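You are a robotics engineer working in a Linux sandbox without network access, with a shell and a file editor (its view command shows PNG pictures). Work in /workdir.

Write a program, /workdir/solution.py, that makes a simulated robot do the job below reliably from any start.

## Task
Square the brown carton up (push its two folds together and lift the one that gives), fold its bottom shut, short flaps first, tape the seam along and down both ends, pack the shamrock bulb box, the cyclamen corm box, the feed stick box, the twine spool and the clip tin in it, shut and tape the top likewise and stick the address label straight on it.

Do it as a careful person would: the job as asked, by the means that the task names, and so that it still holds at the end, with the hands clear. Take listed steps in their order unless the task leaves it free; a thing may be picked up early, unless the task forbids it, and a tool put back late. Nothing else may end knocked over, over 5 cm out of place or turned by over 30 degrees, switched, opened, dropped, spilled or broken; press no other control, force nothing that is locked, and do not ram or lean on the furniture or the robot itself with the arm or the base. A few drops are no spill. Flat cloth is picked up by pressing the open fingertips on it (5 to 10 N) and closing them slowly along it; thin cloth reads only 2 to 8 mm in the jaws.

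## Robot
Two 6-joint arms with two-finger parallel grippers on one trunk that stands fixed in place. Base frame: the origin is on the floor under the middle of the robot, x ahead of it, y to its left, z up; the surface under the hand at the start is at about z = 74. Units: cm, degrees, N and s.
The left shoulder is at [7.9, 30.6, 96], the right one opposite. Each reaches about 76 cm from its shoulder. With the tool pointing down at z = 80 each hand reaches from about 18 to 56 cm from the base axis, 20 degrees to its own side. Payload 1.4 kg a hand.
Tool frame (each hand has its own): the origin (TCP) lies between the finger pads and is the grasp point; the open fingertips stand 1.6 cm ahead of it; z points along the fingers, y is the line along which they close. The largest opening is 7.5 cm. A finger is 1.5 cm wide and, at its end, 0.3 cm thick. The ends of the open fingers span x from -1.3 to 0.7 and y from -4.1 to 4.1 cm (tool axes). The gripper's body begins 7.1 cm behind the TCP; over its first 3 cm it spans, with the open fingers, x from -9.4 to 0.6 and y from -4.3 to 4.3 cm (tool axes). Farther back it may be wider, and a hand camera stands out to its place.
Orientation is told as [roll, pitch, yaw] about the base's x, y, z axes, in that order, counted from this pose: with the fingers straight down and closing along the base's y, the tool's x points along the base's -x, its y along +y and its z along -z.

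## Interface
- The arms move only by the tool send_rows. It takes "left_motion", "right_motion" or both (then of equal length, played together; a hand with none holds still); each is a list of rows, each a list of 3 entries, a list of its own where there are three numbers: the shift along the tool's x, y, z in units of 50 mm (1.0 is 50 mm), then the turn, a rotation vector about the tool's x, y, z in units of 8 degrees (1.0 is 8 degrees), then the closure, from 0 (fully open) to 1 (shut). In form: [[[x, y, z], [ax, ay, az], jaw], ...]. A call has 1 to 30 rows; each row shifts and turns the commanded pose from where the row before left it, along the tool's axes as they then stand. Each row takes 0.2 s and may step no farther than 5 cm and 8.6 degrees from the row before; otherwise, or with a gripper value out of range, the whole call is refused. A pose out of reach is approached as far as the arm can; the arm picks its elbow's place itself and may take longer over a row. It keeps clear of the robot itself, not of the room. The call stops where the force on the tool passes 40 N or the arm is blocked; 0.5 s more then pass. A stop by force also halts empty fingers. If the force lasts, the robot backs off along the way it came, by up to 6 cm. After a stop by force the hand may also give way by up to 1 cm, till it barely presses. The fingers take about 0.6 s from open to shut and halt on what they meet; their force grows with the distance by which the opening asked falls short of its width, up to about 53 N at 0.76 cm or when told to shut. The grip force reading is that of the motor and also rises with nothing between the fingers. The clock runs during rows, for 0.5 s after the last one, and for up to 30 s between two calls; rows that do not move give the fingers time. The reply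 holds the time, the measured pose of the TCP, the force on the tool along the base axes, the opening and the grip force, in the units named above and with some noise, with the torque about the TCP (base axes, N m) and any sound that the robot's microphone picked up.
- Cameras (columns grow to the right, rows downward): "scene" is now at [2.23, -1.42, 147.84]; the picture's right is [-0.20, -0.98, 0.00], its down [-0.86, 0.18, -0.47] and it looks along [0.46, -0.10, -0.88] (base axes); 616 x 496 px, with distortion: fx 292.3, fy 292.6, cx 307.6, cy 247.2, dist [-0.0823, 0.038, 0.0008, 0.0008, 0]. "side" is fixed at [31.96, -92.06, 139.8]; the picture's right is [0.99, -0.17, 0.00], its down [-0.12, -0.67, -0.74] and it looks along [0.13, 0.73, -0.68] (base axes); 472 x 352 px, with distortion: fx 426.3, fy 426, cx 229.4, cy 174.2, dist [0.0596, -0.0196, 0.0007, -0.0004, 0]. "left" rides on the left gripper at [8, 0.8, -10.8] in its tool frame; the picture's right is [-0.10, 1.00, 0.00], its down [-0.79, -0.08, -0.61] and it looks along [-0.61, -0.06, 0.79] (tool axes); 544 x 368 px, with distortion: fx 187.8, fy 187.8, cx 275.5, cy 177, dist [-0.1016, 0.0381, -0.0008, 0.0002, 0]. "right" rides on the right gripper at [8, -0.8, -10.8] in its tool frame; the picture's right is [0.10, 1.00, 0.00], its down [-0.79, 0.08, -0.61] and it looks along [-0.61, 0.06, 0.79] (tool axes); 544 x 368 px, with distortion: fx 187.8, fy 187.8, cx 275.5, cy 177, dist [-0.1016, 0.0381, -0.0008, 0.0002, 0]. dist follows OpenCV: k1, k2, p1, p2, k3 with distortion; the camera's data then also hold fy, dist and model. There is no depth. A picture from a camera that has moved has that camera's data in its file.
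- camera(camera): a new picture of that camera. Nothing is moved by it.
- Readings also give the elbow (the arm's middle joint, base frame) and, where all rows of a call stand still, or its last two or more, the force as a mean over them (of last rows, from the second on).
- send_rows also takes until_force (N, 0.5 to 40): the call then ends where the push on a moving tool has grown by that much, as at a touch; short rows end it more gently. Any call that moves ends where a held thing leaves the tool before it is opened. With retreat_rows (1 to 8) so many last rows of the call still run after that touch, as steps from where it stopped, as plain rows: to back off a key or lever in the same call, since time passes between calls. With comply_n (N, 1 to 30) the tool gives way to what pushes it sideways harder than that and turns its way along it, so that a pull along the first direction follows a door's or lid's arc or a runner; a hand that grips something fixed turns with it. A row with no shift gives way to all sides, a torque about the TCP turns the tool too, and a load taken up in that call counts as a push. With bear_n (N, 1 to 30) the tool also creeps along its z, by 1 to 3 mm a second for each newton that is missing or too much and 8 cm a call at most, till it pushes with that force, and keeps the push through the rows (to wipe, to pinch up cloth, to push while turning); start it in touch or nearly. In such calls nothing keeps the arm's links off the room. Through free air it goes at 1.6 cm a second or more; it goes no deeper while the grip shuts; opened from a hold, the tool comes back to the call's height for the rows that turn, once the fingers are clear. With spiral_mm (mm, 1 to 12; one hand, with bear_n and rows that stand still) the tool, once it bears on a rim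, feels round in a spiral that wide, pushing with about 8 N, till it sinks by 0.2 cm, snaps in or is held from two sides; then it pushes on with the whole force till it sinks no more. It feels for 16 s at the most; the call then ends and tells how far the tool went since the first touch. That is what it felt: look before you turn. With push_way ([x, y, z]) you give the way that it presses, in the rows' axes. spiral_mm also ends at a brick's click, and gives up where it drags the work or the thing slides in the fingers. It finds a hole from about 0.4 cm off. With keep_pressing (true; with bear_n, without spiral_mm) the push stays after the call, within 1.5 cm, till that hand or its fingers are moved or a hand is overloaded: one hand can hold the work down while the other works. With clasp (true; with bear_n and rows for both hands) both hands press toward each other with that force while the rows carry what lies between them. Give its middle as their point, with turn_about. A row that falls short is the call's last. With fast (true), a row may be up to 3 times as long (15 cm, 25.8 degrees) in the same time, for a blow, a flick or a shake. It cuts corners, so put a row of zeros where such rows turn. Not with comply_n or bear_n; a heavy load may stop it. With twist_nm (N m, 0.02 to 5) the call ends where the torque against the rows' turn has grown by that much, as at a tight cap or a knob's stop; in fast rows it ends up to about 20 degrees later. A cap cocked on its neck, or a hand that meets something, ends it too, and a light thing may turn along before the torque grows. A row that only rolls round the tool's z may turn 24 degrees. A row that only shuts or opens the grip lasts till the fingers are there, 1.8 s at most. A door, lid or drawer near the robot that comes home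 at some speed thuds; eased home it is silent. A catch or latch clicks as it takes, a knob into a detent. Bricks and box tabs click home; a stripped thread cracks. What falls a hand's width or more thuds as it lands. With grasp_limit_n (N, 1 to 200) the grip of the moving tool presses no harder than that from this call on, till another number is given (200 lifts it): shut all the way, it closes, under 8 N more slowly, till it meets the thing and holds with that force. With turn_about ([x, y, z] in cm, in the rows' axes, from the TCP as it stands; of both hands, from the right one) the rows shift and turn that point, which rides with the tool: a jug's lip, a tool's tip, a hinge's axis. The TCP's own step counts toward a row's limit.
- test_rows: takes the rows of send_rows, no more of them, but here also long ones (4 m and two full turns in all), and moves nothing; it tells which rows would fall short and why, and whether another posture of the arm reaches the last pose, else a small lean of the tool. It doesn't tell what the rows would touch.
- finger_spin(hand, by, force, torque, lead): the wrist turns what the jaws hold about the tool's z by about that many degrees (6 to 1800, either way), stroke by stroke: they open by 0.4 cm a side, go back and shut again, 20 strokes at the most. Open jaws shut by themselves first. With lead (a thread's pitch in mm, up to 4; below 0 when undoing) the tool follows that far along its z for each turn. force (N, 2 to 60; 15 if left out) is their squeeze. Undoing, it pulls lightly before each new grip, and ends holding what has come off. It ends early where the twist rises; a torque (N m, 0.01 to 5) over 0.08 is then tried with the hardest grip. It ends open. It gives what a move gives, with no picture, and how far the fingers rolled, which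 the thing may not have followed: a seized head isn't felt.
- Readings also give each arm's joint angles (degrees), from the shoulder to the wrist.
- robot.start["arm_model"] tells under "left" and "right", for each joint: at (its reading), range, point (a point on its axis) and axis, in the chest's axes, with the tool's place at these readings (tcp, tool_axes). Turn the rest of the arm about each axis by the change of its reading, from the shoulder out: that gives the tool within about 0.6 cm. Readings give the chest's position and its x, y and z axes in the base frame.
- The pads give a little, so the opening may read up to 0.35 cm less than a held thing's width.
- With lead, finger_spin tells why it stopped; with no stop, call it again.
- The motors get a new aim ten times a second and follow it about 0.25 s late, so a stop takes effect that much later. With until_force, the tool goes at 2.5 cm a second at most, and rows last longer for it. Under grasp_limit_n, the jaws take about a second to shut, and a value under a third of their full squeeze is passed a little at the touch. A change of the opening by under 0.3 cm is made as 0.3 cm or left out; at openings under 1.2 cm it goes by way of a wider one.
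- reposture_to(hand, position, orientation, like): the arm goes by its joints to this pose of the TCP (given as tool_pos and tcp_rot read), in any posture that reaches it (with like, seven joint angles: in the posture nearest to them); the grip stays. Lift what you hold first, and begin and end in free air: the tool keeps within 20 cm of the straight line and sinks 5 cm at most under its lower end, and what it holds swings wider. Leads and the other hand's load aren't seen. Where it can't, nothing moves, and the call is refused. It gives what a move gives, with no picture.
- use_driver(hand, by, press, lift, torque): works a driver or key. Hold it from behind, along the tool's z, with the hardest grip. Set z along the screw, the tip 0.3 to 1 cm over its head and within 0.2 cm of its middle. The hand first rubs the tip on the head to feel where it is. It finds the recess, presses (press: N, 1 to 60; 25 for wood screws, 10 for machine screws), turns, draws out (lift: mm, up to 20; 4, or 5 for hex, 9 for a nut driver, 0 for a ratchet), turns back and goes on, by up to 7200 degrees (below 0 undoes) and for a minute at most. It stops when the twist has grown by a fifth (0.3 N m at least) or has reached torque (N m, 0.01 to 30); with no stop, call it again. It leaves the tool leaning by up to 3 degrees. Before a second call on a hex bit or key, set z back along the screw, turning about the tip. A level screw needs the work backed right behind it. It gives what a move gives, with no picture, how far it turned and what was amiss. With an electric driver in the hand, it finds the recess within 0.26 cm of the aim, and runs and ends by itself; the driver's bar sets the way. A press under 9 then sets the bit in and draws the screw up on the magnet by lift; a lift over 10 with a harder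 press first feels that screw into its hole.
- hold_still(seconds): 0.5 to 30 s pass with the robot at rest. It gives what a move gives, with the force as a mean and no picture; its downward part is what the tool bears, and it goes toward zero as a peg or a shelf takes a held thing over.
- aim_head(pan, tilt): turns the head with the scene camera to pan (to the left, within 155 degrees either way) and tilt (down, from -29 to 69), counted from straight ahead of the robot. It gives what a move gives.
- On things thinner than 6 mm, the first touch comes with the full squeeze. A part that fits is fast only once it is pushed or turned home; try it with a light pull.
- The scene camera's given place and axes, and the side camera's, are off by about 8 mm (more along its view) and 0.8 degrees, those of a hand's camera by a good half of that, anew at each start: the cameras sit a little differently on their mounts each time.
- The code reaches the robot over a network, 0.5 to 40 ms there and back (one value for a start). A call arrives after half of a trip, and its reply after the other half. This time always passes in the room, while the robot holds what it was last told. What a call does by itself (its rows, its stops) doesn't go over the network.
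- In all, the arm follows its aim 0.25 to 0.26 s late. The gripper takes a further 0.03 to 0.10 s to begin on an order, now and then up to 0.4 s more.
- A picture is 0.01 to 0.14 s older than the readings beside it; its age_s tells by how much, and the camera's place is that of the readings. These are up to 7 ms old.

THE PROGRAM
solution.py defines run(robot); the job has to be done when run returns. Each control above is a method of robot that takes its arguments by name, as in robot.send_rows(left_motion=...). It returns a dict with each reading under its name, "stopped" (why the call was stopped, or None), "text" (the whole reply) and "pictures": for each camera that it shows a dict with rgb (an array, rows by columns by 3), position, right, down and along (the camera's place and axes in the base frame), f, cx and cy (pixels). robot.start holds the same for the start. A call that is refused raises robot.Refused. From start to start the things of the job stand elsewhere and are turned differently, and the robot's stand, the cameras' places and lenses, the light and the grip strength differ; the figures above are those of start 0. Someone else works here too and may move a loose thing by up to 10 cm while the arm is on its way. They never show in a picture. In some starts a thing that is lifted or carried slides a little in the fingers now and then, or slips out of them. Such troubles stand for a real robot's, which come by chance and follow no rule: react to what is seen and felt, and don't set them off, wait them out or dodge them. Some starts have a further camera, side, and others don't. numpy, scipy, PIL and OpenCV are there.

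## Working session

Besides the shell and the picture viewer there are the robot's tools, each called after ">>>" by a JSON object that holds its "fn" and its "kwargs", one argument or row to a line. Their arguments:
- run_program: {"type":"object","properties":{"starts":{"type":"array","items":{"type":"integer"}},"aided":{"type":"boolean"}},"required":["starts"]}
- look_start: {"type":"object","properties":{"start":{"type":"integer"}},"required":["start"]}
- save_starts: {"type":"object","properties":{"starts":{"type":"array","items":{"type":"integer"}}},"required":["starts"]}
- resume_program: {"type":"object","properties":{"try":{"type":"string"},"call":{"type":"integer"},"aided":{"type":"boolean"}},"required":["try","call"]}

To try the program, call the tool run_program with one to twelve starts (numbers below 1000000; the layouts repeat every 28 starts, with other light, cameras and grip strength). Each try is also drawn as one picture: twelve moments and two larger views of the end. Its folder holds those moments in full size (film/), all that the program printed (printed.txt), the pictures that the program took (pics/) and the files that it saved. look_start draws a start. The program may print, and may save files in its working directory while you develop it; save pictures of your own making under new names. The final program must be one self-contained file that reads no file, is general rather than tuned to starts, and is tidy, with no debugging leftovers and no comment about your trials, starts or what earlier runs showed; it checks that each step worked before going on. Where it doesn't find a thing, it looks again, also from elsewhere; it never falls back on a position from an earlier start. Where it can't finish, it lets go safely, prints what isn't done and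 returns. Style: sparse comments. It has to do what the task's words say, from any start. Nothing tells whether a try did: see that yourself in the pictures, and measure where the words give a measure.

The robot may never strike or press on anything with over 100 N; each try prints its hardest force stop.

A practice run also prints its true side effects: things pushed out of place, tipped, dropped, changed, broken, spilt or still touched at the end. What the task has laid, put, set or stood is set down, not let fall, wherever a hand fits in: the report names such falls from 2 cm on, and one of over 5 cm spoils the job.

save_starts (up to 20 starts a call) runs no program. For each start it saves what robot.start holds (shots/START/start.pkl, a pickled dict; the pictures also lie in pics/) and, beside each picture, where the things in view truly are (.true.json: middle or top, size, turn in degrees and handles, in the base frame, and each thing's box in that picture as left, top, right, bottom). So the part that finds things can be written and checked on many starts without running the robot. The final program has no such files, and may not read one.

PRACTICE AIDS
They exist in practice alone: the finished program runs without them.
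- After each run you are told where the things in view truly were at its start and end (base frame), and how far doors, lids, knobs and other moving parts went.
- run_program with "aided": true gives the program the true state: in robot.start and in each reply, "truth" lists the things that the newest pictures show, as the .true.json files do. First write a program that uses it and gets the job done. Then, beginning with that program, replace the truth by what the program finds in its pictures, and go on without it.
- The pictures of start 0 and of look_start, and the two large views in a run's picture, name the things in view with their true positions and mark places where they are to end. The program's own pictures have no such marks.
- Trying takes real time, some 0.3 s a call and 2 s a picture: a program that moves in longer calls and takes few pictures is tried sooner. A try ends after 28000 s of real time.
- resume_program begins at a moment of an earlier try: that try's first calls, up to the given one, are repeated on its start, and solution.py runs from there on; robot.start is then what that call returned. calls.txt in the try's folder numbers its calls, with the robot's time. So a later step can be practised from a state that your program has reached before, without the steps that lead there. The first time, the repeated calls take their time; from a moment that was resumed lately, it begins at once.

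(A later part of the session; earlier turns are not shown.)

>>> {"fn": "run_program", "kwargs": {
  "starts": [53,69,56,29,31,34,37,39,44,52,54,36],
  "aided": true
}}

```text
start 53: the program ran to its end; ended at 1447 s after 553 calls; force stops 0; side effects: none; picture: runs/118_start53/film.png
truly, at the start (base frame, cm): brown carton middle [49.6, -24.2, 74.2], turned -70.0 degrees; shamrock bulb box middle [45.1, 9.9, 76.0], turned 62.0 degrees; brown carton inside top [45.4, -25.8, 82.8], turned -70.0 degrees; cyclamen corm box middle [72.7, 14.5, 76.0], turned 65.0 degrees; feed stick box middle [39.6, 26.8, 75.2], turned 88.0 degrees; twine spool middle [59.6, 18.9, 75.9], turned 159.0 degrees; clip tin middle [39.7, -5.6, 75.5], turned 16.0 degrees; address label middle [55.4, 5.4, 81.5], turned -101.0 degrees; brown carton left bottom flap middle [40.0, -24.0, 74.9], turned to 0.0 degrees (shut 90.0, open 0.0); brown carton front bottom flap middle [40.8, -27.5, 74.2], turned to 0.0 degrees (shut 90.0, open 0.0); brown carton left wall middle [48.4, -20.9, 74.9], turned to 2.0 degrees (shut 90.0, open 0.0); brown carton left top flap middle [56.8, -17.8, 74.9], turned to 0.0 degrees (shut 90.0, open 0.0); brown carton back bottom flap middle [46.7, -43.4, 75.2], turned to 0.0 degrees (shut 90.0, open 0.0); brown carton front top flap middle [58.4, -21.0, 74.2], turned to 0.0 degrees (shut 90.0, open 0.0); spider plantlet middle [49.9, 63.3, 79.8], turned 90.0 degrees; brown carton back wall middle [55.5, -40.1, 75.2], turned to 178.0 degrees (shut 90.0, open 0.0)
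truly, at the end (base frame, cm): brown carton middle [48.0, -13.7, 79.2], turned -43.0 degrees; shamrock bulb box middle [48.6, -21.2, 76.7], turned -43.0 degrees; brown carton inside top [42.1, -20.1, 74.8], turned -43.0 degrees; cyclamen corm box middle [45.0, -26.4, 76.7], turned -42.0 degrees; feed stick box middle [40.1, -12.9, 75.9], turned 141.0 degrees; twine spool middle [36.4, -17.8, 76.6], turned -165.0 degrees; clip tin middle [40.4, -21.1, 77.2], turned -75.0 degrees; address label middle [38.7, -22.6, 84.5], turned -132.0 degrees; brown carton back wall middle [36.1, -26.4, 79.2], turned to 89.9 degrees (shut 90.0, open 0.0); brown carton back top flap middle [39.0, -23.2, 84.3], turned to 90.2 degrees (shut 90.0, open 0.0); spider plantlet middle [49.9, 63.3, 79.8], turned 90.0 degrees; brown carton right top flap middle [47.8, -25.4, 83.9], turned to 90.0 degrees (shut 90.0, open 0.0); spider plantlet middle [56.9, 63.3, 79.8], turned 90.0 degrees; brown carton back bottom flap middle [39.0, -23.2, 74.2], turned to 90.0 degrees (shut 90.0, open 0.0); red tape gun middle [54.2, -63.7, 76.9], turned 2.0 degrees; brown carton left top flap middle [36.3, -14.7, 83.9], turned to 90.0 degrees (shut 90.0, open 0.0)
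truly, parts that move: brown carton left bottom flap turns from 90 (shut) to 0 (open) degrees: 0 at the start, 0 to 130 on the way, 89.7 at the end; brown carton front bottom flap turns from 90 (shut) to 0 (open) degrees: 0 at the start, -0.2 to 90.3 on the way, 90 at the end; brown carton left wall turns from 90 (shut) to 0 (open) degrees: 2 at the start, 2 to 135 on the way, 90.1 at the end; brown carton left top flap turns from 90 (shut) to 0 (open) degrees: 0 at the start, 0 to 126.9 on the way, 90 at the end; brown carton back bottom flap turns from 90 (shut) to 0 (open) degrees: 0 at the start, 0 to 90.3 on the way, 90 at the end; brown carton front top flap turns from 90 (shut) to 0 (open) degrees: 0 at the start, 0 to 90.3 on the way, 90.2 at the end; brown carton back wall turns from 90 (shut) to 0 (open) degrees: 178 at the start, 45 to 178 on the way, 89.9 at the end; brown carton back top flap turns from 90 (shut) to 0 (open) degrees: 0 at the start, -0.2 to 90.3 on the way, 90.2 at the end

start 69: the program ran to its end; ended at 1388 s after 536 calls; force stops 0; side effects: none; picture: runs/118_start69/film.png
truly, at the start (base frame, cm): brown carton middle [54.6, -28.4, 74.2], turned -100.0 degrees; shamrock bulb box middle [43.9, -8.2, 76.0], turned -149.0 degrees; brown carton inside top [50.2, -27.6, 82.8], turned -100.0 degrees; cyclamen corm box middle [67.8, 10.3, 76.0], turned -106.0 degrees; feed stick box middle [56.5, 16.1, 75.2], turned -157.0 degrees; twine spool middle [38.8, 0.6, 75.9], turned 63.0 degrees; clip tin middle [47.2, 6.9, 75.5], turned 53.0 degrees; address label middle [59.0, -6.0, 81.5], turned -90.0 degrees; brown carton left bottom flap middle [46.4, -23.4, 74.9], turned to 0.0 degrees (shut 90.0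, open 0.0); brown carton front bottom flap middle [45.4, -26.8, 74.2], turned to 0.0 degrees (shut 90.0, open 0.0); spider plantlet middle [49.9, 53.3, 79.8], turned 90.0 degrees; brown carton left wall middle [55.2, -24.9, 74.9], turned to 2.0 degrees (shut 90.0, open 0.0); brown carton back bottom flap middle [42.4, -43.5, 75.2], turned to 0.0 degrees (shut 90.0, open 0.0); brown carton right bottom flap middle [42.2, -47.0, 74.5], turned to -0.0 degrees (shut 90.0, open 0.0); spider plantlet middle [56.9, 53.3, 79.8], turned 90.0 degrees; brown carton back wall middle [51.6, -45.1, 75.2], turned to 178.0 degrees (shut 90.0, open 0.0)
truly, at the end (base frame, cm): brown carton middle [46.8, -12.9, 79.2], turned -44.0 degrees; shamrock bulb box middle [47.7, -20.6, 76.7], turned 138.0 degrees; brown carton inside top [40.8, -19.2, 74.8], turned -44.0 degrees; cyclamen corm box middle [43.6, -25.3, 76.7], turned -43.0 degrees; feed stick box middle [38.7, -11.4, 75.9], turned -42.0 degrees; twine spool middle [34.5, -16.0, 76.6], turned -62.0 degrees; clip tin middle [38.8, -19.7, 75.8], turned 147.0 degrees; address label middle [37.5, -21.6, 84.5], turned -133.0 degrees; spider plantlet middle [49.9, 53.3, 79.8], turned 90.0 degrees; brown carton back wall middle [34.7, -25.4, 79.2], turned to 90.0 degrees (shut 90.0, open 0.0); brown carton back top flap middle [37.7, -22.3, 84.3], turned to 90.2 degrees (shut 90.0, open 0.0); spider plantlet middle [56.9, 53.3, 79.8], turned 90.0 degrees; blue vial middle [51.5, 64.0, 78.1], turned 90.0 degrees; brown carton right top flap middle [46.4, -24.6, 83.9], turned to 90.0 degrees (shut 90.0, open 0.0); brown carton right wall middle [49.5, -27.6, 79.2], turned to 90.0 degrees (shut 90.0, open 0.0); red tape gun middle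 [51.3, -69.5, 76.9], turned 9.0 degrees
truly, parts that move: brown carton left bottom flap turns from 90 (shut) to 0 (open) degrees: 0 at the start, 0 to 129.2 on the way, 89.7 at the end; brown carton front bottom flap turns from 90 (shut) to 0 (open) degrees: 0 at the start, -0.2 to 90.3 on the way, 90 at the end; brown carton left wall turns from 90 (shut) to 0 (open) degrees: 2 at the start, 2 to 135 on the way, 90 at the end; brown carton back bottom flap turns from 90 (shut) to 0 (open) degrees: 0 at the start, 0 to 90.3 on the way, 90 at the end; brown carton right bottom flap turns from 90 (shut) to 0 (open) degrees: -0 at the start, -0 to 128.1 on the way, 89.7 at the end; brown carton back wall turns from 90 (shut) to 0 (open) degrees: 178 at the start, 45 to 178 on the way, 90 at the end; brown carton left top flap turns from 90 (shut) to 0 (open) degrees: 0 at the start, -0.1 to 126.8 on the way, 90 at the end; brown carton front top flap turns from 90 (shut) to 0 (open) degrees: 0 at the start, 0 to 90.3 on the way, 90.2 at the end

start 56: the program ran to its end; ended at 1471 s after 584 calls; force stops 0; side effects: none; picture: runs/118_start56/film.png
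truly, at the start (base frame, cm): brown carton middle [42.2, -27.3, 74.2], turned -89.0 degrees; shamrock bulb box middle [46.5, 17.8, 76.0], turned -52.0 degrees; brown carton inside top [37.8, -27.4, 82.8], turned -89.0 degrees; cyclamen corm box middle [48.0, -6.2, 76.0], turned 93.0 degrees; feed stick box middle [40.2, 1.1, 75.2], turned 100.0 degrees; twine spool middle [35.6, -8.7, 75.9], turned -150.0 degrees; clip tin middle [49.7, 4.9, 75.5], turned -59.0 degrees; address label middle [63.3, -5.1, 81.5], turned -101.0 degrees; brown carton front bottom flap middle [32.8, -27.5, 74.2], turned to 0.0 degrees (shut 90.0, open 0.0); brown carton left bottom flap middle [33.2, -24.0, 74.9], turned to 0.0 degrees (shut 90.0, open 0.0); brown carton left wall middle [42.1, -23.8, 74.9], turned to 2.0 degrees (shut 90.0, open 0.0); brown carton back bottom flap middle [33.1, -44.5, 75.2], turned to 0.0 degrees (shut 90.0, open 0.0); brown carton back wall middle [42.5, -44.3, 75.2], turned to 178.0 degrees (shut 90.0, open 0.0); spider plantlet middle [49.9, 53.3, 79.8], turned 90.0 degrees; brown carton right bottom flap middle [33.6, -48.0, 74.5], turned to -0.0 degrees (shut 90.0, open 0.0); brown carton right wall middle [42.6, -47.9, 74.5], turned to 2.0 degrees (shut 90.0, open 0.0)
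truly, at the end (base frame, cm): brown carton middle [49.0, -12.5, 79.2], turned -43.0 degrees; shamrock bulb box middle [50.0, -20.2, 76.7], turned 136.0 degrees; brown carton inside top [43.1, -18.9, 74.8], turned -43.0 degrees; cyclamen corm box middle [46.0, -25.2, 76.7], turned -42.0 degrees; feed stick box middle [41.3, -11.6, 75.9], turned 141.0 degrees; twine spool middle [37.7, -16.7, 76.6], turned 28.0 degrees; clip tin middle [41.2, -20.3, 77.2], turned 55.0 degrees; address label middle [39.5, -20.9, 84.5], turned -130.0 degrees; spider plantlet middle [49.9, 53.3, 79.8], turned 90.0 degrees; brown carton back wall middle [37.2, -25.3, 79.2], turned to 90.0 degrees (shut 90.0, open 0.0); brown carton back top flap middle [40.2, -22.1, 84.3], turned to 90.2 degrees (shut 90.0, open 0.0); spider plantlet middle [56.9, 53.3, 79.8], turned 90.0 degrees; blue vial middle [51.5, 64.0, 78.1], turned 90.0 degrees; brown carton right top flap middle [48.9, -24.2, 83.9], turned to 90.0 degrees (shut 90.0, open 0.0); blue vial middle [57.5, 64.0, 78.1], turned 90.0 degrees; brown carton right wall middle [52.1, -27.2, 79.2], turned to 90.0 degrees (shut 90.0, open 0.0)
truly, parts that move: brown carton front bottom flap turns from 90 (shut) to 0 (open) degrees: 0 at the start, -1.1 to 90.3 on the way, 90 at the end; brown carton left bottom flap turns from 90 (shut) to 0 (open) degrees: 0 at the start, 0 to 128.9 on the way, 89.7 at the end; brown carton left wall turns from 90 (shut) to 0 (open) degrees: 2 at the start, 2 to 112 on the way, 90 at the end; brown carton back bottom flap turns from 90 (shut) to 0 (open) degrees: 0 at the start, 0 to 90.3 on the way, 90 at the end; brown carton back wall turns from 90 (shut) to 0 (open) degrees: 178 at the start, 45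 to 178 on the way, 90 at the end; brown carton right bottom flap turns from 90 (shut) to 0 (open) degrees: -0 at the start, -0 to 130.1 on the way, 89.7 at the end; brown carton right wall turns from 90 (shut) to 0 (open) degrees: 2 at the start, 2 to 135 on the way, 90 at the end; brown carton left top flap turns from 90 (shut) to 0 (open) degrees: 0 at the start, 0 to 125.6 on the way, 90 at the end

start 29: the program ran to its end; ended at 1432 s after 566 calls; force stops 0; side effects: none; picture: runs/118_start29/film.png
truly, at the start (base frame, cm): shamrock bulb box middle [29.9, 14.8, 76.0], turned 151.0 degrees; brown carton inside top [42.0, -8.8, 82.8], turned -107.0 degrees; cyclamen corm box middle [41.7, 11.7, 76.0], turned -35.0 degrees; feed stick box middle [41.3, 38.5, 75.2], turned 9.0 degrees; twine spool middle [73.2, 20.1, 75.9], turned -72.0 degrees; clip tin middle [42.0, 26.1, 75.5], turned -90.0 degrees; address label middle [54.6, 17.4, 81.5], turned -67.0 degrees; brown carton left bottom flap middle [38.7, -4.0, 74.9], turned to 0.0 degrees (shut 90.0, open 0.0); brown carton front bottom flap middle [37.3, -7.3, 74.2], turned to 0.0 degrees (shut 90.0, open 0.0); brown carton back bottom flap middle [32.2, -23.5, 75.2], turned to 0.0 degrees (shut 90.0, open 0.0); brown carton left wall middle [47.3, -6.7, 74.9], turned to 2.0 degrees (shut 90.0, open 0.0); brown carton right bottom flap middle [31.5, -27.0, 74.5], turned to -0.0 degrees (shut 90.0, open 0.0); brown carton back wall middle [41.1, -26.3, 75.2], turned to 178.0 degrees (shut 90.0, open 0.0); brown carton right wall middle [40.1, -29.7, 74.5], turned to 2.0 degrees (shut 90.0, open 0.0); brown carton left top flap middle [55.9, -9.4, 74.9], turned to 0.0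 degrees (shut 90.0, open 0.0); brown carton front top flap middle [55.2, -12.9, 74.2], turned to 0.0 degrees (shut 90.0, open 0.0)
truly, at the end (base frame, cm): shamrock bulb box middle [48.9, -20.5, 76.7], turned 135.0 degrees; brown carton inside top [42.1, -18.8, 74.8], turned -45.0 degrees; cyclamen corm box middle [44.3, -24.7, 76.7], turned -43.0 degrees; feed stick box middle [40.3, -11.7, 75.9], turned 133.0 degrees; twine spool middle [40.2, -19.7, 76.2], turned -48.0 degrees; clip tin middle [36.2, -16.3, 76.2], turned -96.0 degrees; address label middle [38.8, -21.3, 84.5], turned -135.0 degrees; brown carton back wall middle [36.0, -25.0, 79.2], turned to 90.3 degrees (shut 90.0, open 0.0); brown carton back top flap middle [39.1, -21.9, 84.3], turned to 90.2 degrees (shut 90.0, open 0.0); brown carton right top flap middle [47.7, -24.4, 83.9], turned to 90.0 degrees (shut 90.0, open 0.0); red tape gun middle [53.7, -47.7, 76.9], turned -1.0 degrees; brown carton right wall middle [50.7, -27.5, 79.2], turned to 89.7 degrees (shut 90.0, open 0.0); brown carton back bottom flap middle [39.1, -21.9, 74.2], turned to 90.0 degrees (shut 90.0, open 0.0); brown carton left top flap middle [36.6, -13.3, 83.9], turned to 90.0 degrees (shut 90.0, open 0.0); spider plantlet middle [51.8, 73.3, 79.8], turned 90.0 degrees
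truly, parts that move: brown carton left bottom flap turns from 90 (shut) to 0 (open) degrees: 0 at the start, 0 to 130.6 on the way, 89.7 at the end; brown carton front bottom flap turns from 90 (shut) to 0 (open) degrees: 0 at the start, -0.3 to 90.3 on the way, 90 at the end; brown carton back bottom flap turns from 90 (shut) to 0 (open) degrees: 0 at the start, 0 to 90.3 on the way, 90 at the end; brown carton left wall turns from 90 (shut) to 0 (open) degrees: 2 at the start, 2 to 111.2 on the way, 89.7 at the end; brown carton right bottom flap turns from 90 (shut) to 0 (open) degrees: -0 at the start, -0 to 128.5 on the way, 89.7 at the end; brown carton back wall turns from 90 (shut) to 0 (open) degrees: 178 at the start, 45 to 178 on the way, 90.3 at the end; brown carton right wall turns from 90 (shut) to 0 (open) degrees: 2 at the start, 2 to 135 on the way, 89.7 at the end; brown carton left top flap turns from 90 (shut) to 0 (open) degrees: 0 at the start, 0 to 127.1 on the way, 90 at the end

start 31: the program ran to its end; ended at 1322 s after 520 calls; force stops 0; side effects: none; picture: runs/118_start31/film.png
truly, at the start (base frame, cm): shamrock bulb box middle [60.2, 28.1, 76.0], turned 102.0 degrees; brown carton inside top [47.2, -16.4, 82.8], turned -88.0 degrees; cyclamen corm box middle [46.9, 2.3, 76.0], turned 136.0 degrees; feed stick box middle [53.0, 13.8, 75.2], turned 5.0 degrees; twine spool middle [51.3, 21.6, 75.9], turned -7.0 degrees; clip tin middle [69.1, 16.1, 75.5], turned -35.0 degrees; address label middle [64.7, 3.5, 81.5], turned -85.0 degrees; brown carton left bottom flap middle [42.6, -13.1, 74.9], turned to 0.0 degrees (shut 90.0, open 0.0); brown carton front bottom flap middle [42.3, -16.6, 74.2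], turned to 0.0 degrees (shut 90.0, open 0.0); brown carton left wall middle [51.6, -12.8, 74.9], turned to 2.0 degrees (shut 90.0, open 0.0); brown carton back bottom flap middle [43.0, -33.6, 75.2], turned to 0.0 degrees (shut 90.0, open 0.0); brown carton left top flap middle [60.5, -12.4, 74.9], turned to 0.0 degrees (shut 90.0, open 0.0); brown carton back wall middle [52.4, -33.2, 75.2], turned to 178.0 degrees (shut 90.0, open 0.0); brown carton front top flap middle [61.1, -15.9, 74.2], turned to 0.0 degrees (shut 90.0, open 0.0); spider plantlet middle [54.9, 63.3, 79.8], turned 90.0 degrees; brown carton back top flap middle [61.7, -32.9, 75.2], turned to 0.0 degrees (shut 90.0, open 0.0)
truly, at the end (base frame, cm): brown carton middle [50.3, -11.9, 79.2], turned -42.0 degrees; shamrock bulb box middle [51.1, -19.3, 76.7], turned -41.0 degrees; brown carton inside top [44.5, -18.3, 74.8], turned -42.0 degrees; cyclamen corm box middle [47.3, -24.3, 76.7], turned 140.0 degrees; feed stick box middle [42.8, -10.5, 75.9], turned 135.0 degrees; twine spool middle [42.7, -18.8, 76.2], turned 130.0 degrees; clip tin middle [38.9, -15.3, 76.2], turned 20.0 degrees; address label middle [41.5, -20.8, 84.5], turned -131.0 degrees; brown carton back wall middle [38.6, -24.7, 79.2], turned to 90.0 degrees (shut 90.0, open 0.0); brown carton back top flap middle [41.5, -21.5, 84.3], turned to 90.2 degrees (shut 90.0, open 0.0); spider plantlet middle [54.9, 63.3, 79.8], turned 90.0 degrees; brown carton right top flap middle [50.3, -23.6, 83.9], turned to 90.0 degrees (shut 90.0, open 0.0); brown carton back bottom flap middle [41.5, -21.5, 74.2], turned to 90.0 degrees (shut 90.0, open 0.0)
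truly, parts that move: brown carton left bottom flap turns from 90 (shut) to 0 (open) degrees: 0 at the start, 0 to 130.8 on the way, 89.7 at the end; brown carton front bottom flap turns from 90 (shut) to 0 (open) degrees: 0 at the start, -0.5 to 90.3 on the way, 90 at the end; brown carton left wall turns from 90 (shut) to 0 (open) degrees: 2 at the start, 2 to 135 on the way, 90 at the end; brown carton back bottom flap turns from 90 (shut) to 0 (open) degrees: 0 at the start, -0.1 to 90.3 on the way, 90 at the end; brown carton left top flap turns from 90 (shut) to 0 (open) degrees: 0 at the start, 0 to 125.1 on the way, 90 at the end; brown carton back wall turns from 90 (shut) to 0 (open) degrees: 178 at the start, 45 to 178 on the way, 90 at the end; brown carton front top flap turns from 90 (shut) to 0 (open) degrees: 0 at the start, 0 to 90.3 on the way, 90.2 at the end; brown carton back top flap turns from 90 (shut) to 0 (open) degrees: 0 at the start, -1.2 to 90.3 on the way, 90.2 at the end

start 34: the program ran to its end; ended at 1310 s after 509 calls; force stops 0; side effects: none; picture: runs/118_start34/film.png
truly, at the start (base frame, cm): brown carton middle [35.5, -26.9, 74.2], turned -71.0 degrees; shamrock bulb box middle [31.5, 3.8, 76.0], turned 163.0 degrees; brown carton inside top [31.2, -28.4, 82.8], turned -71.0 degrees; cyclamen corm box middle [41.5, -6.5, 76.0], turned -94.0 degrees; feed stick box middle [43.1, 2.5, 75.2], turned 167.0 degrees; twine spool middle [41.1, 12.5, 75.9], turned -65.0 degrees; clip tin middle [63.1, 8.6, 75.5], turned 84.0 degrees; address label middle [57.8, -2.8, 81.5], turned -85.0 degrees; brown carton left bottom flap middle [25.8, -26.5, 74.9], turned to 0.0 degrees (shut 90.0, open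 0.0); brown carton left wall middle [34.3, -23.6, 74.9], turned to 2.0 degrees (shut 90.0, open 0.0); brown carton front bottom flap middle [26.6, -30.0, 74.2], turned to 0.0 degrees (shut 90.0, open 0.0); brown carton left top flap middle [42.8, -20.7, 74.9], turned to 0.0 degrees (shut 90.0, open 0.0); spider plantlet middle [44.9, 53.3, 79.8], turned 90.0 degrees; brown carton front top flap middle [44.3, -23.9, 74.2], turned to 0.0 degrees (shut 90.0, open 0.0); brown carton back wall middle [41.0, -43.0, 75.2], turned to 178.0 degrees (shut 90.0, open 0.0); brown carton back bottom flap middle [32.1, -46.1, 75.2], turned to 0.0 degrees (shut 90.0, open 0.0)
truly, at the end (base frame, cm): brown carton middle [50.5, -19.1, 79.2], turned -51.0 degrees; shamrock bulb box middle [50.8, -26.5, 76.7], turned 128.0 degrees; brown carton inside top [43.8, -24.7, 74.8], turned -51.0 degrees; cyclamen corm box middle [45.7, -30.6, 76.7], turned 130.0 degrees; feed stick box middle [43.3, -17.6, 75.9], turned -48.0 degrees; twine spool middle [38.5, -21.4, 76.6], turned 64.0 degrees; clip tin middle [42.1, -25.2, 75.8], turned 114.0 degrees; address label middle [39.9, -25.9, 84.5], turned -140.0 degrees; spider plantlet middle [44.9, 53.3, 79.8], turned 90.0 degrees; brown carton back wall middle [37.1, -30.2, 79.2], turned to 90.2 degrees (shut 90.0, open 0.0); brown carton back top flap middle [40.4, -27.5, 84.3], turned to 90.2 degrees (shut 90.0, open 0.0); spider plantlet middle [51.9, 53.3, 79.8], turned 90.0 degrees; brown carton right top flap middle [48.8, -30.8, 83.9], turned to 90.0 degrees (shut 90.0, open 0.0); cuttings block middle [55.5, 53.5, 76.1], turned -90.0 degrees; purple cutting middle [59.0, 53.8, 79.8], turned 90.0 degrees; brown carton back bottom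 flap middle [40.4, -27.5, 74.2], turned to 90.0 degrees (shut 90.0, open 0.0)
truly, parts that move: brown carton left bottom flap turns from 90 (shut) to 0 (open) degrees: 0 at the start, 0 to 128.9 on the way, 89.7 at the end; brown carton left wall turns from 90 (shut) to 0 (open) degrees: 2 at the start, 2 to 135 on the way, 89.8 at the end; brown carton front bottom flap turns from 90 (shut) to 0 (open) degrees: 0 at the start, -1.2 to 90.3 on the way, 90 at the end; brown carton left top flap turns from 90 (shut) to 0 (open) degrees: 0 at the start, 0 to 123.9 on the way, 89.9 at the end; brown carton front top flap turns from 90 (shut) to 0 (open) degrees: 0 at the start, 0 to 90.3 on the way, 90.2 at the end; brown carton back wall turns from 90 (shut) to 0 (open) degrees: 178 at the start, 45 to 178 on the way, 90.2 at the end; brown carton back bottom flap turns from 90 (shut) to 0 (open) degrees: 0 at the start, -0.3 to 90.3 on the way, 90 at the end; brown carton back top flap turns from 90 (shut) to 0 (open) degrees: 0 at the start, -1.6 to 90.3 on the way, 90.2 at the end

start 37: the program ran to its end; ended at 2201 s after 965 calls; force stops 0; side effects: none; picture: runs/118_start37/film.png
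truly, at the start (base frame, cm): brown carton middle [37.0, -19.0, 74.2], turned -73.0 degrees; shamrock bulb box middle [37.9, 1.1, 76.0], turned 152.0 degrees; brown carton inside top [32.7, -20.3, 82.8], turned -73.0 degrees; cyclamen corm box middle [30.2, 27.9, 76.0], turned -170.0 degrees; feed stick box middle [41.3, 13.0, 75.2], turned 34.0 degrees; twine spool middle [52.2, 25.0, 75.9], turned -69.0 degrees; clip tin middle [62.5, 21.8, 75.5], turned 86.0 degrees; address label middle [53.4, 9.4, 81.5], turned -98.0 degrees; brown carton left wall middle [36.0, -15.7, 74.9], turned to 2.0 degrees (shut 90.0, open 0.0); brown carton left bottom flap middle [27.4, -18.2, 74.9], turned to 0.0 degrees (shut 90.0, open 0.0); brown carton front bottom flap middle [28.0, -21.7, 74.2], turned to 0.0 degrees (shut 90.0, open 0.0); brown carton left top flap middle [44.6, -13.1, 74.9], turned to 0.0 degrees (shut 90.0, open 0.0); brown carton front top flap middle [46.0, -16.4, 74.2], turned to 0.0 degrees (shut 90.0, open 0.0); brown carton back wall middle [41.8, -35.3, 75.2], turned to 178.0 degrees (shut 90.0, open 0.0); brown carton back bottom flap middle [32.8, -38.0, 75.2], turned to 0.0 degrees (shut 90.0, open 0.0); brown carton back top flap middle [50.8, -32.7, 75.2], turned to 0.0 degrees (shut 90.0, open 0.0)
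truly, at the end (base frame, cm): brown carton middle [49.5, -12.1, 79.2], turned -48.0 degrees; shamrock bulb box middle [50.0, -20.0, 76.7], turned -50.0 degrees; brown carton inside top [43.0, -17.8, 74.8], turned -48.0 degrees; cyclamen corm box middle [45.4, -24.3, 76.7], turned 131.0 degrees; feed stick box middle [41.2, -10.6, 75.9], turned 136.0 degrees; twine spool middle [37.1, -15.0, 76.6], turned -136.0 degrees; clip tin middle [41.3, -18.0, 75.8], turned 137.0 degrees; address label middle [38.8, -19.7, 84.5], turned -138.0 degrees; spider plantlet middle [44.9, 63.3, 79.8], turned 90.0 degrees; red tape gun middle [49.8, -55.0, 76.9], turned 6.0 degrees; brown carton back wall middle [36.5, -23.6, 79.2], turned to 90.2 degrees (shut 90.0, open 0.0); spider plantlet middle [51.9, 63.3, 79.8], turned 90.0 degrees; brown carton back top flap middle [39.8, -20.8, 84.3], turned to 90.2 degrees (shut 90.0, open 0.0); brown carton right top flap middle [48.2, -23.7, 83.9], turned to 90.0 degrees (shut 90.0, open 0.0); blue vial middle [46.5, 74.0, 78.1], turned 90.0 degrees; cuttings block middle [55.5, 63.5, 76.1], turned -90.0 degrees
truly, parts that move: brown carton left wall turns from 90 (shut) to 0 (open) degrees: 2 at the start, 2 to 135 on the way, 89.8 at the end; brown carton left bottom flap turns from 90 (shut) to 0 (open) degrees: 0 at the start, -0.6 to 127.2 on the way, 89.7 at the end; brown carton front bottom flap turns from 90 (shut) to 0 (open) degrees: 0 at the start, -0.7 to 90.3 on the way, 90 at the end; brown carton left top flap turns from 90 (shut) to 0 (open) degrees: 0 at the start, -0.3 to 126.3 on the way, 90 at the end; brown carton front top flap turns from 90 (shut) to 0 (open) degrees: 0 at the start, -0.7 to 90.3 on the way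, 90.2 at the end; brown carton back wall turns from 90 (shut) to 0 (open) degrees: 178 at the start, 45 to 178 on the way, 90.2 at the end; brown carton back bottom flap turns from 90 (shut) to 0 (open) degrees: 0 at the start, 0 to 90.3 on the way, 90 at the end; brown carton back top flap turns from 90 (shut) to 0 (open) degrees: 0 at the start, -1.1 to 90.3 on the way, 90.2 at the end

start 39: the program ran to its end; ended at 1399 s after 554 calls; force stops 0; side effects: none; picture: runs/118_start39/film.png
truly, at the start (base frame, cm): brown carton middle [46.9, -20.2, 74.2], turned -79.0 degrees; shamrock bulb box middle [37.0, -0.4, 76.0], turned 172.0 degrees; brown carton inside top [42.5, -21.1, 82.8], turned -79.0 degrees; cyclamen corm box middle [43.5, 8.4, 76.0], turned -118.0 degrees; feed stick box middle [47.8, 24.8, 75.2], turned 171.0 degrees; twine spool middle [36.7, 19.1, 75.9], turned 98.0 degrees; clip tin middle [59.3, 20.2, 75.5], turned -136.0 degrees; address label middle [53.1, 8.0, 81.5], turned -84.0 degrees; brown carton left bottom flap middle [37.4, -18.5, 74.9], turned to 0.0 degrees (shut 90.0, open 0.0); brown carton front bottom flap middle [37.7, -22.0, 74.2], turned to 0.0 degrees (shut 90.0, open 0.0); brown carton left wall middle [46.2, -16.8, 74.9], turned to 2.0 degrees (shut 90.0, open 0.0); brown carton left top flap middle [55.1, -15.0, 74.9], turned to 0.0 degrees (shut 90.0, open 0.0); spider plantlet middle [49.8, 63.3, 79.8], turned 90.0 degrees; brown carton front top flap middle [56.1, -18.4, 74.2], turned to 0.0 degrees (shut 90.0, open 0.0); brown carton back bottom flap middle [41.0, -38.7, 75.2], turned to 0.0 degrees (shut 90.0, open 0.0); brown carton back wall middle [50.2, -36.9, 75.2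], turned to 178.0 degrees (shut 90.0, open 0.0)
truly, at the end (base frame, cm): brown carton middle [48.5, -11.9, 79.2], turned -44.0 degrees; shamrock bulb box middle [49.4, -19.4, 76.7], turned 137.0 degrees; brown carton inside top [42.5, -18.2, 74.8], turned -44.0 degrees; cyclamen corm box middle [45.1, -23.7, 76.7], turned -41.0 degrees; twine spool middle [36.1, -15.3, 76.6], turned -145.0 degrees; clip tin middle [40.6, -18.9, 75.8], turned -60.0 degrees; address label middle [39.2, -20.4, 84.5], turned -133.0 degrees; spider plantlet middle [49.8, 63.3, 79.8], turned 90.0 degrees; brown carton back wall middle [36.5, -24.5, 79.2], turned to 90.1 degrees (shut 90.0, open 0.0); brown carton back top flap middle [39.5, -21.4, 84.3], turned to 90.2 degrees (shut 90.0, open 0.0); red tape gun middle [50.3, -56.3, 76.9], turned 12.0 degrees; brown carton right top flap middle [48.2, -23.6, 83.9], turned to 90.0 degrees (shut 90.0, open 0.0); spider plantlet middle [56.8, 63.3, 79.8], turned 90.0 degrees; brown carton right wall middle [51.3, -26.6, 79.2], turned to 89.9 degrees (shut 90.0, open 0.0); brown carton back bottom flap middle [39.5, -21.4, 74.2], turned to 90.0 degrees (shut 90.0, open 0.0)
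truly, parts that move: brown carton left bottom flap turns from 90 (shut) to 0 (open) degrees: 0 at the start, 0 to 131.2 on the way, 89.7 at the end; brown carton front bottom flap turns from 90 (shut) to 0 (open) degrees: 0 at the start, -0.3 to 90.3 on the way, 90 at the end; brown carton left wall turns from 90 (shut) to 0 (open) degrees: 2 at the start, 2 to 135 on the way, 89.9 at the end; brown carton left top flap turns from 90 (shut) to 0 (open) degrees: 0 at the start, 0 to 127.8 on the way, 90 at the end; brown carton front top flap turns from 90 (shut) to 0 (open) degrees: 0 at the start, 0 to 90.3 on the way, 90.2 at the end; brown carton back bottom flap turns from 90 (shut) to 0 (open) degrees: 0 at the start, 0 to 90.3 on the way, 90 at the end; brown carton back wall turns from 90 (shut) to 0 (open) degrees: 178 at the start, 45 to 178 on the way, 90.1 at the end; brown carton right bottom flap turns from 90 (shut) to 0 (open) degrees: -0 at the start, -0 to 130.5 on the way, 89.7 at the end

start 44: the program ran to its end; ended at 1311 s after 527 calls; force stops 0; side effects: none; picture: runs/118_start44/film.png
truly, at the start (base frame, cm): brown carton middle [44.5, -16.5, 74.2], turned -90.0 degrees; shamrock bulb box middle [43.5, 22.0, 76.0], turned -70.0 degrees; brown carton inside top [40.0, -16.5, 82.8], turned -90.0 degrees; cyclamen corm box middle [34.1, 4.7, 76.0], turned 95.0 degrees; feed stick box middle [36.4, 13.0, 75.2], turned 169.0 degrees; twine spool middle [28.9, 22.0, 75.9], turned -28.0 degrees; clip tin middle [62.3, 23.8, 75.5], turned -35.0 degrees; address label middle [54.0, 4.0, 81.5], turned -90.0 degrees; brown carton left bottom flap middle [35.5, -13.0, 74.9], turned to 0.0 degrees (shut 90.0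, open 0.0); brown carton front bottom flap middle [35.1, -16.5, 74.2], turned to 0.0 degrees (shut 90.0, open 0.0); brown carton left wall middle [44.5, -13.0, 74.9], turned to 2.0 degrees (shut 90.0, open 0.0); brown carton back bottom flap middle [35.1, -33.5, 75.2], turned to 0.0 degrees (shut 90.0, open 0.0); spider plantlet middle [44.9, 63.3, 79.8], turned 90.0 degrees; brown carton left top flap middle [53.5, -13.0, 74.9], turned to 0.0 degrees (shut 90.0, open 0.0); brown carton front top flap middle [53.9, -16.5, 74.2], turned to 0.0 degrees (shut 90.0, open 0.0); brown carton back wall middle [44.5, -33.5, 75.2], turned to 178.0 degrees (shut 90.0, open 0.0)
truly, at the end (base frame, cm): shamrock bulb box middle [50.8, -22.7, 76.7], turned 134.0 degrees; brown carton inside top [44.0, -21.1, 74.8], turned -46.0 degrees; cyclamen corm box middle [46.4, -27.2, 76.7], turned 135.0 degrees; feed stick box middle [41.8, -13.6, 75.9], turned 137.0 degrees; twine spool middle [37.6, -18.2, 76.6], turned 50.0 degrees; clip tin middle [41.6, -21.4, 77.2], turned -25.0 degrees; address label middle [40.2, -23.0, 84.5], turned -133.0 degrees; spider plantlet middle [44.9, 63.3, 79.8], turned 90.0 degrees; red tape gun middle [44.8, -59.9, 76.9], turned 9.0 degrees; brown carton back wall middle [37.8, -27.2, 79.2], turned to 90.1 degrees (shut 90.0, open 0.0); brown carton back top flap middle [40.8, -24.2, 84.3], turned to 90.0 degrees (shut 90.0, open 0.0); spider plantlet middle [51.9, 63.3, 79.8], turned 90.0 degrees; brown carton right top flap middle [49.5, -26.8, 83.9], turned to 90.0 degrees (shut 90.0, open 0.0); blue vial middle [46.5, 74.0, 78.1], turned 90.0 degrees; brown carton right wall middle [52.5, -29.9, 79.2], turned to 89.9 degrees (shut 90.0,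 open 0.0); cuttings block middle [55.5, 63.5, 76.1], turned -90.0 degrees
truly, parts that move: brown carton left bottom flap turns from 90 (shut) to 0 (open) degrees: 0 at the start, 0 to 129.4 on the way, 89.7 at the end; brown carton front bottom flap turns from 90 (shut) to 0 (open) degrees: 0 at the start, -0.2 to 90.3 on the way, 90 at the end; brown carton left wall turns from 90 (shut) to 0 (open) degrees: 2 at the start, 2 to 112.3 on the way, 89.9 at the end; brown carton back bottom flap turns from 90 (shut) to 0 (open) degrees: 0 at the start, 0 to 90.3 on the way, 90 at the end; brown carton left top flap turns from 90 (shut) to 0 (open) degrees: 0 at the start, 0 to 122.1 on the way, 90 at the end; brown carton front top flap turns from 90 (shut) to 0 (open) degrees: 0 at the start, 0 to 90.3 on the way, 90.2 at the end; brown carton back wall turns from 90 (shut) to 0 (open) degrees: 178 at the start, 45 to 178 on the way, 90.1 at the end; brown carton right bottom flap turns from 90 (shut) to 0 (open) degrees: -0 at the start, -0 to 127.4 on the way, 89.7 at the end

start 52: the program ran to its end; ended at 1417 s after 566 calls; force stops 0; side effects: none; picture: runs/118_start52/film.png
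truly, at the start (base frame, cm): brown carton middle [40.5, -20.9, 74.2], turned -92.0 degrees; shamrock bulb box middle [26.9, 2.4, 76.0], turned 89.0 degrees; brown carton inside top [36.0, -20.8, 82.8], turned -92.0 degrees; cyclamen corm box middle [40.1, 0.9, 76.0], turned -140.0 degrees; feed stick box middle [40.1, 26.4, 75.2], turned -155.0 degrees; twine spool middle [37.2, 11.4, 75.9], turned -105.0 degrees; clip tin middle [25.1, 18.6, 75.5], turned 91.0 degrees; address label middle [52.7, 3.1, 81.5], turned -112.0 degrees; brown carton left wall middle [40.6, -17.4, 74.9], turned to 2.0 degrees (shut 90.0, open 0.0); brown carton left bottom flap middle [31.6, -17.1, 74.9], turned to 0.0 degrees (shut 90.0, open 0.0); brown carton front bottom flap middle [31.1, -20.6, 74.2], turned to 0.0 degrees (shut 90.0, open 0.0); brown carton left top flap middle [49.6, -17.7, 74.9], turned to 0.0 degrees (shut 90.0, open 0.0); brown carton front top flap middle [49.9, -21.2, 74.2], turned to 0.0 degrees (shut 90.0, open 0.0); brown carton back wall middle [40.0, -37.9, 75.2], turned to 178.0 degrees (shut 90.0, open 0.0); brown carton back bottom flap middle [30.6, -37.6, 75.2], turned to 0.0 degrees (shut 90.0, open 0.0); spider plantlet middle [39.9, 63.3, 79.8], turned 90.0 degrees
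truly, at the end (base frame, cm): brown carton middle [48.9, -15.4, 79.2], turned -47.0 degrees; shamrock bulb box middle [49.3, -22.9, 76.7], turned -47.0 degrees; brown carton inside top [42.5, -21.2, 74.8], turned -47.0 degrees; feed stick box middle [40.3, -14.1, 75.9], turned 130.0 degrees; twine spool middle [36.0, -18.0, 76.6], turned 27.0 degrees; clip tin middle [40.1, -21.5, 77.0], turned 133.0 degrees; address label middle [38.9, -23.0, 84.5], turned -137.0 degrees; spider plantlet middle [39.9, 63.3, 79.8], turned 90.0 degrees; spider plantlet middle [46.9, 63.3, 79.8], turned 90.0 degrees; red tape gun middle [43.6, -64.1, 76.9], turned 20.0 degrees; brown carton back wall middle [36.1, -27.1, 79.2], turned to 89.9 degrees (shut 90.0, open 0.0); brown carton back top flap middle [39.3, -24.2, 84.3], turned to 90.2 degrees (shut 90.0, open 0.0); blue vial middle [41.5, 74.0, 78.1], turned 90.0 degrees; brown carton right top flap middle [47.8, -27.0, 83.9], turned to 90.0 degrees (shut 90.0, open 0.0); cuttings block middle [50.5, 63.5, 76.1], turned -90.0 degrees; purple cutting middle [54.0, 63.8, 79.8], turned 90.0 degrees
truly, parts that move: brown carton left wall turns from 90 (shut) to 0 (open) degrees: 2 at the start, 2 to 135 on the way, 90.1 at the end; brown carton left bottom flap turns from 90 (shut) to 0 (open) degrees: 0 at the start, 0 to 129.1 on the way, 89.7 at the end; brown carton front bottom flap turns from 90 (shut) to 0 (open) degrees: 0 at the start, -0.3 to 90.3 on the way, 90 at the end; brown carton left top flap turns from 90 (shut) to 0 (open) degrees: 0 at the start, 0 to 127.6 on the way, 90 at the end; brown carton front top flap turns from 90 (shut) to 0 (open) degrees: 0 at the start, 0 to 90.3 on the way, 90.2 at the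 end; brown carton back wall turns from 90 (shut) to 0 (open) degrees: 178 at the start, 45 to 178 on the way, 89.9 at the end; brown carton back bottom flap turns from 90 (shut) to 0 (open) degrees: 0 at the start, 0 to 90.3 on the way, 90 at the end; brown carton right bottom flap turns from 90 (shut) to 0 (open) degrees: -0 at the start, -0 to 127.5 on the way, 89.7 at the end

start 54: the program ran to its end; ended at 1320 s after 528 calls; force stops 0; side effects: none; picture: runs/118_start54/film.png
truly, at the start (base frame, cm): shamrock bulb box middle [29.8, 9.8, 76.0], turned 135.0 degrees; brown carton inside top [40.0, -11.5, 82.8], turned -90.0 degrees; cyclamen corm box middle [53.1, 26.8, 76.0], turned -66.0 degrees; feed stick box middle [42.3, 6.1, 75.2], turned 45.0 degrees; twine spool middle [41.9, 28.6, 75.9], turned 108.0 degrees; clip tin middle [64.7, 22.4, 75.5], turned -34.0 degrees; address label middle [54.0, 9.0, 81.5], turned -90.0 degrees; brown carton left bottom flap middle [35.5, -8.0, 74.9], turned to 0.0 degrees (shut 90.0, open 0.0); brown carton front bottom flap middle [35.1, -11.5, 74.2], turned to 0.0 degrees (shut 90.0, open 0.0); label feeder middle [56.6, 9.0, 77.7], turned -90.0 degrees; brown carton left wall middle [44.5, -8.0, 74.9], turned to 2.0 degrees (shut 90.0, open 0.0); brown carton back bottom flap middle [35.1, -28.5, 75.2], turned to 0.0 degrees (shut 90.0, open 0.0); brown carton right bottom flap middle [35.5, -32.0, 74.5], turned to -0.0 degrees (shut 90.0, open 0.0); brown carton back wall middle [44.5, -28.5, 75.2], turned to 178.0 degrees (shut 90.0, open 0.0); brown carton left top flap middle [53.5, -8.0, 74.9], turned to 0.0 degrees (shut 90.0, open 0.0); brown carton front top flap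 middle [53.9, -11.5, 74.2], turned to 0.0 degrees (shut 90.0, open 0.0)
truly, at the end (base frame, cm): brown carton middle [49.6, -12.5, 79.2], turned -45.0 degrees; shamrock bulb box middle [50.2, -20.0, 76.7], turned 135.0 degrees; brown carton inside top [43.5, -18.7, 74.8], turned -45.0 degrees; cyclamen corm box middle [46.1, -24.8, 76.7], turned 136.0 degrees; feed stick box middle [41.6, -11.4, 75.9], turned -44.0 degrees; twine spool middle [37.1, -15.4, 76.6], turned -180.0 degrees; clip tin middle [41.4, -19.4, 75.8], turned 1.0 degrees; address label middle [39.7, -20.7, 84.5], turned -135.0 degrees; red tape gun middle [45.0, -54.6, 76.9], turned 9.0 degrees; brown carton back wall middle [37.4, -24.9, 79.2], turned to 90.3 degrees (shut 90.0, open 0.0); brown carton back top flap middle [40.5, -21.8, 84.3], turned to 90.2 degrees (shut 90.0, open 0.0); spider plantlet middle [51.8, 68.3, 79.8], turned 90.0 degrees; brown carton right top flap middle [49.1, -24.3, 83.9], turned to 89.9 degrees (shut 90.0, open 0.0); brown carton right wall middle [52.1, -27.3, 79.2], turned to 89.7 degrees (shut 90.0, open 0.0); brown carton back bottom flap middle [40.5, -21.8, 74.2], turned to 90.0 degrees (shut 90.0, open 0.0); brown carton left top flap middle [37.9, -13.1, 83.9], turned to 89.9 degrees (shut 90.0, open 0.0)
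truly, parts that move: brown carton left bottom flap turns from 90 (shut) to 0 (open) degrees: 0 at the start, 0 to 128.2 on the way, 89.7 at the end; brown carton front bottom flap turns from 90 (shut) to 0 (open) degrees: 0 at the start, -0.7 to 90.3 on the way, 90 at the end; brown carton left wall turns from 90 (shut) to 0 (open) degrees: 2 at the start, 2 to 111.5 on the way, 89.7 at the end; brown carton back bottom flap turns from 90 (shut) to 0 (open) degrees: 0 at the start, 0 to 90.3 on the way, 90 at the end; brown carton right bottom flap turns from 90 (shut) to 0 (open) degrees: -0 at the start, -0 to 130.6 on the way, 89.7 at the end; brown carton back wall turns from 90 (shut) to 0 (open) degrees: 178 at the start, 45 to 178 on the way, 90.3 at the end; brown carton left top flap turns from 90 (shut) to 0 (open) degrees: 0 at the start, 0 to 124.6 on the way, 89.9 at the end; brown carton front top flap turns from 90 (shut) to 0 (open) degrees: 0 at the start, 0 to 90.3 on the way, 90.2 at the end

start 36: the program ran to its end; ended at 1401 s after 591 calls; force stops 0; side effects: sp label feed on the floor; sp label is still touched; picture: runs/118_start36/film.png
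truly, at the start (base frame, cm): brown carton middle [48.2, -15.7, 74.2], turned -67.0 degrees; shamrock bulb box middle [43.4, 31.4, 76.0], turned -11.0 degrees; brown carton inside top [44.1, -17.4, 82.8], turned -67.0 degrees; cyclamen corm box middle [36.6, 17.3, 76.0], turned 165.0 degrees; feed stick box middle [36.3, 4.6, 75.2], turned 81.0 degrees; twine spool middle [50.9, 8.7, 75.9], turned 70.0 degrees; clip tin middle [54.5, 25.5, 75.5], turned -22.0 degrees; address label middle [60.2, 8.6, 81.5], turned -95.0 degrees; brown carton left bottom flap middle [38.5, -16.0, 74.9], turned to 0.0 degrees (shut 90.0, open 0.0); brown carton front bottom flap middle [39.6, -19.4, 74.2], turned to 0.0 degrees (shut 90.0, open 0.0); brown carton left wall middle [46.8, -12.5, 74.9], turned to 2.0 degrees (shut 90.0, open 0.0); brown carton back bottom flap middle [46.2, -35.0, 75.2], turned to 0.0 degrees (shut 90.0, open 0.0); brown carton left top flap middle [55.1, -9.0, 74.9], turned to 0.0 degrees (shut 90.0, open 0.0); brown carton front top flap middle [56.8, -12.1, 74.2], turned to 0.0 degrees (shut 90.0, open 0.0); label feeder middle [62.8, 8.4, 77.7], turned -95.0 degrees; brown carton back wall middle [54.8, -31.4, 75.2], turned to 178.0 degrees (shut 90.0, open 0.0)
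truly, at the end (base frame, cm): brown carton middle [37.7, -27.4, 79.3], turned -4.0 degrees; shamrock bulb box middle [43.2, -32.4, 76.8], turned -4.0 degrees; brown carton inside top [37.1, -36.0, 74.8], turned -4.0 degrees; cyclamen corm box middle [43.3, -38.5, 76.7], turned 176.0 degrees; feed stick box middle [31.4, -31.0, 76.0], turned 3.0 degrees; twine spool middle [31.3, -37.6, 76.6], turned -133.0 degrees; clip tin middle [35.6, -41.4, 77.0], turned 67.0 degrees; address label middle [26.5, 46.1, 97.1], turned 26.0 degrees; brown carton back top flap middle [36.8, -40.4, 84.3], turned to 90.2 degrees (shut 90.0, open 0.0); brown carton left top flap middle [29.3, -35.5, 84.0], turned to 89.9 degrees (shut 90.0, open 0.0); brown carton back wall middle [36.5, -44.7, 79.2], turned to 90.0 degrees (shut 90.0, open 0.0); brown carton left wall middle [25.0, -35.2, 79.3], turned to 90.0 degrees (shut 90.0, open 0.0); brown carton front top flap middle [37.4, -31.7, 84.3], turned to 90.2 degrees (shut 90.0, open 0.0); brown carton left bottom flap middle [29.3, -35.5, 74.6], turned to 89.7 degrees (shut 90.0, open 0.0); brown carton back bottom flap middle [36.8, -40.4, 74.2], turned to 89.7 degrees (shut 90.0, open 0.0); brown carton front bottom flap middle [37.4, -31.7, 74.2], turned to 89.7 degrees (shut 90.0, open 0.0)
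truly, parts that move: brown carton left bottom flap turns from 90 (shut) to 0 (open) degrees: 0 at the start, 0 to 132.9 on the way, 89.7 at the end; brown carton front bottom flap turns from 90 (shut) to 0 (open) degrees: 0 at the start, -0.4 to 90.3 on the way, 89.7 at the end; brown carton left wall turns from 90 (shut) to 0 (open) degrees: 2 at the start, 2 to 135 on the way, 90 at the end; brown carton back bottom flap turns from 90 (shut) to 0 (open) degrees: 0 at the start, 0 to 90.3 on the way, 89.7 at the end; brown carton left top flap turns from 90 (shut) to 0 (open) degrees: 0 at the start, 0 to 127.9 on the way, 89.9 at the end; brown carton front top flap turns from 90 (shut) to 0 (open) degrees: 0 at the start, -0.5 to 90.3 on the way, 90.2 at the end; brown carton back wall turns from 90 (shut) to 0 (open) degrees: 178 at the start, 45 to 178 on the way, 90 at the end; brown carton right bottom flap turns from 90 (shut) to 0 (open) degrees: -0 at the start, -0 to 129.2 on the way, 89.7 at the end
```

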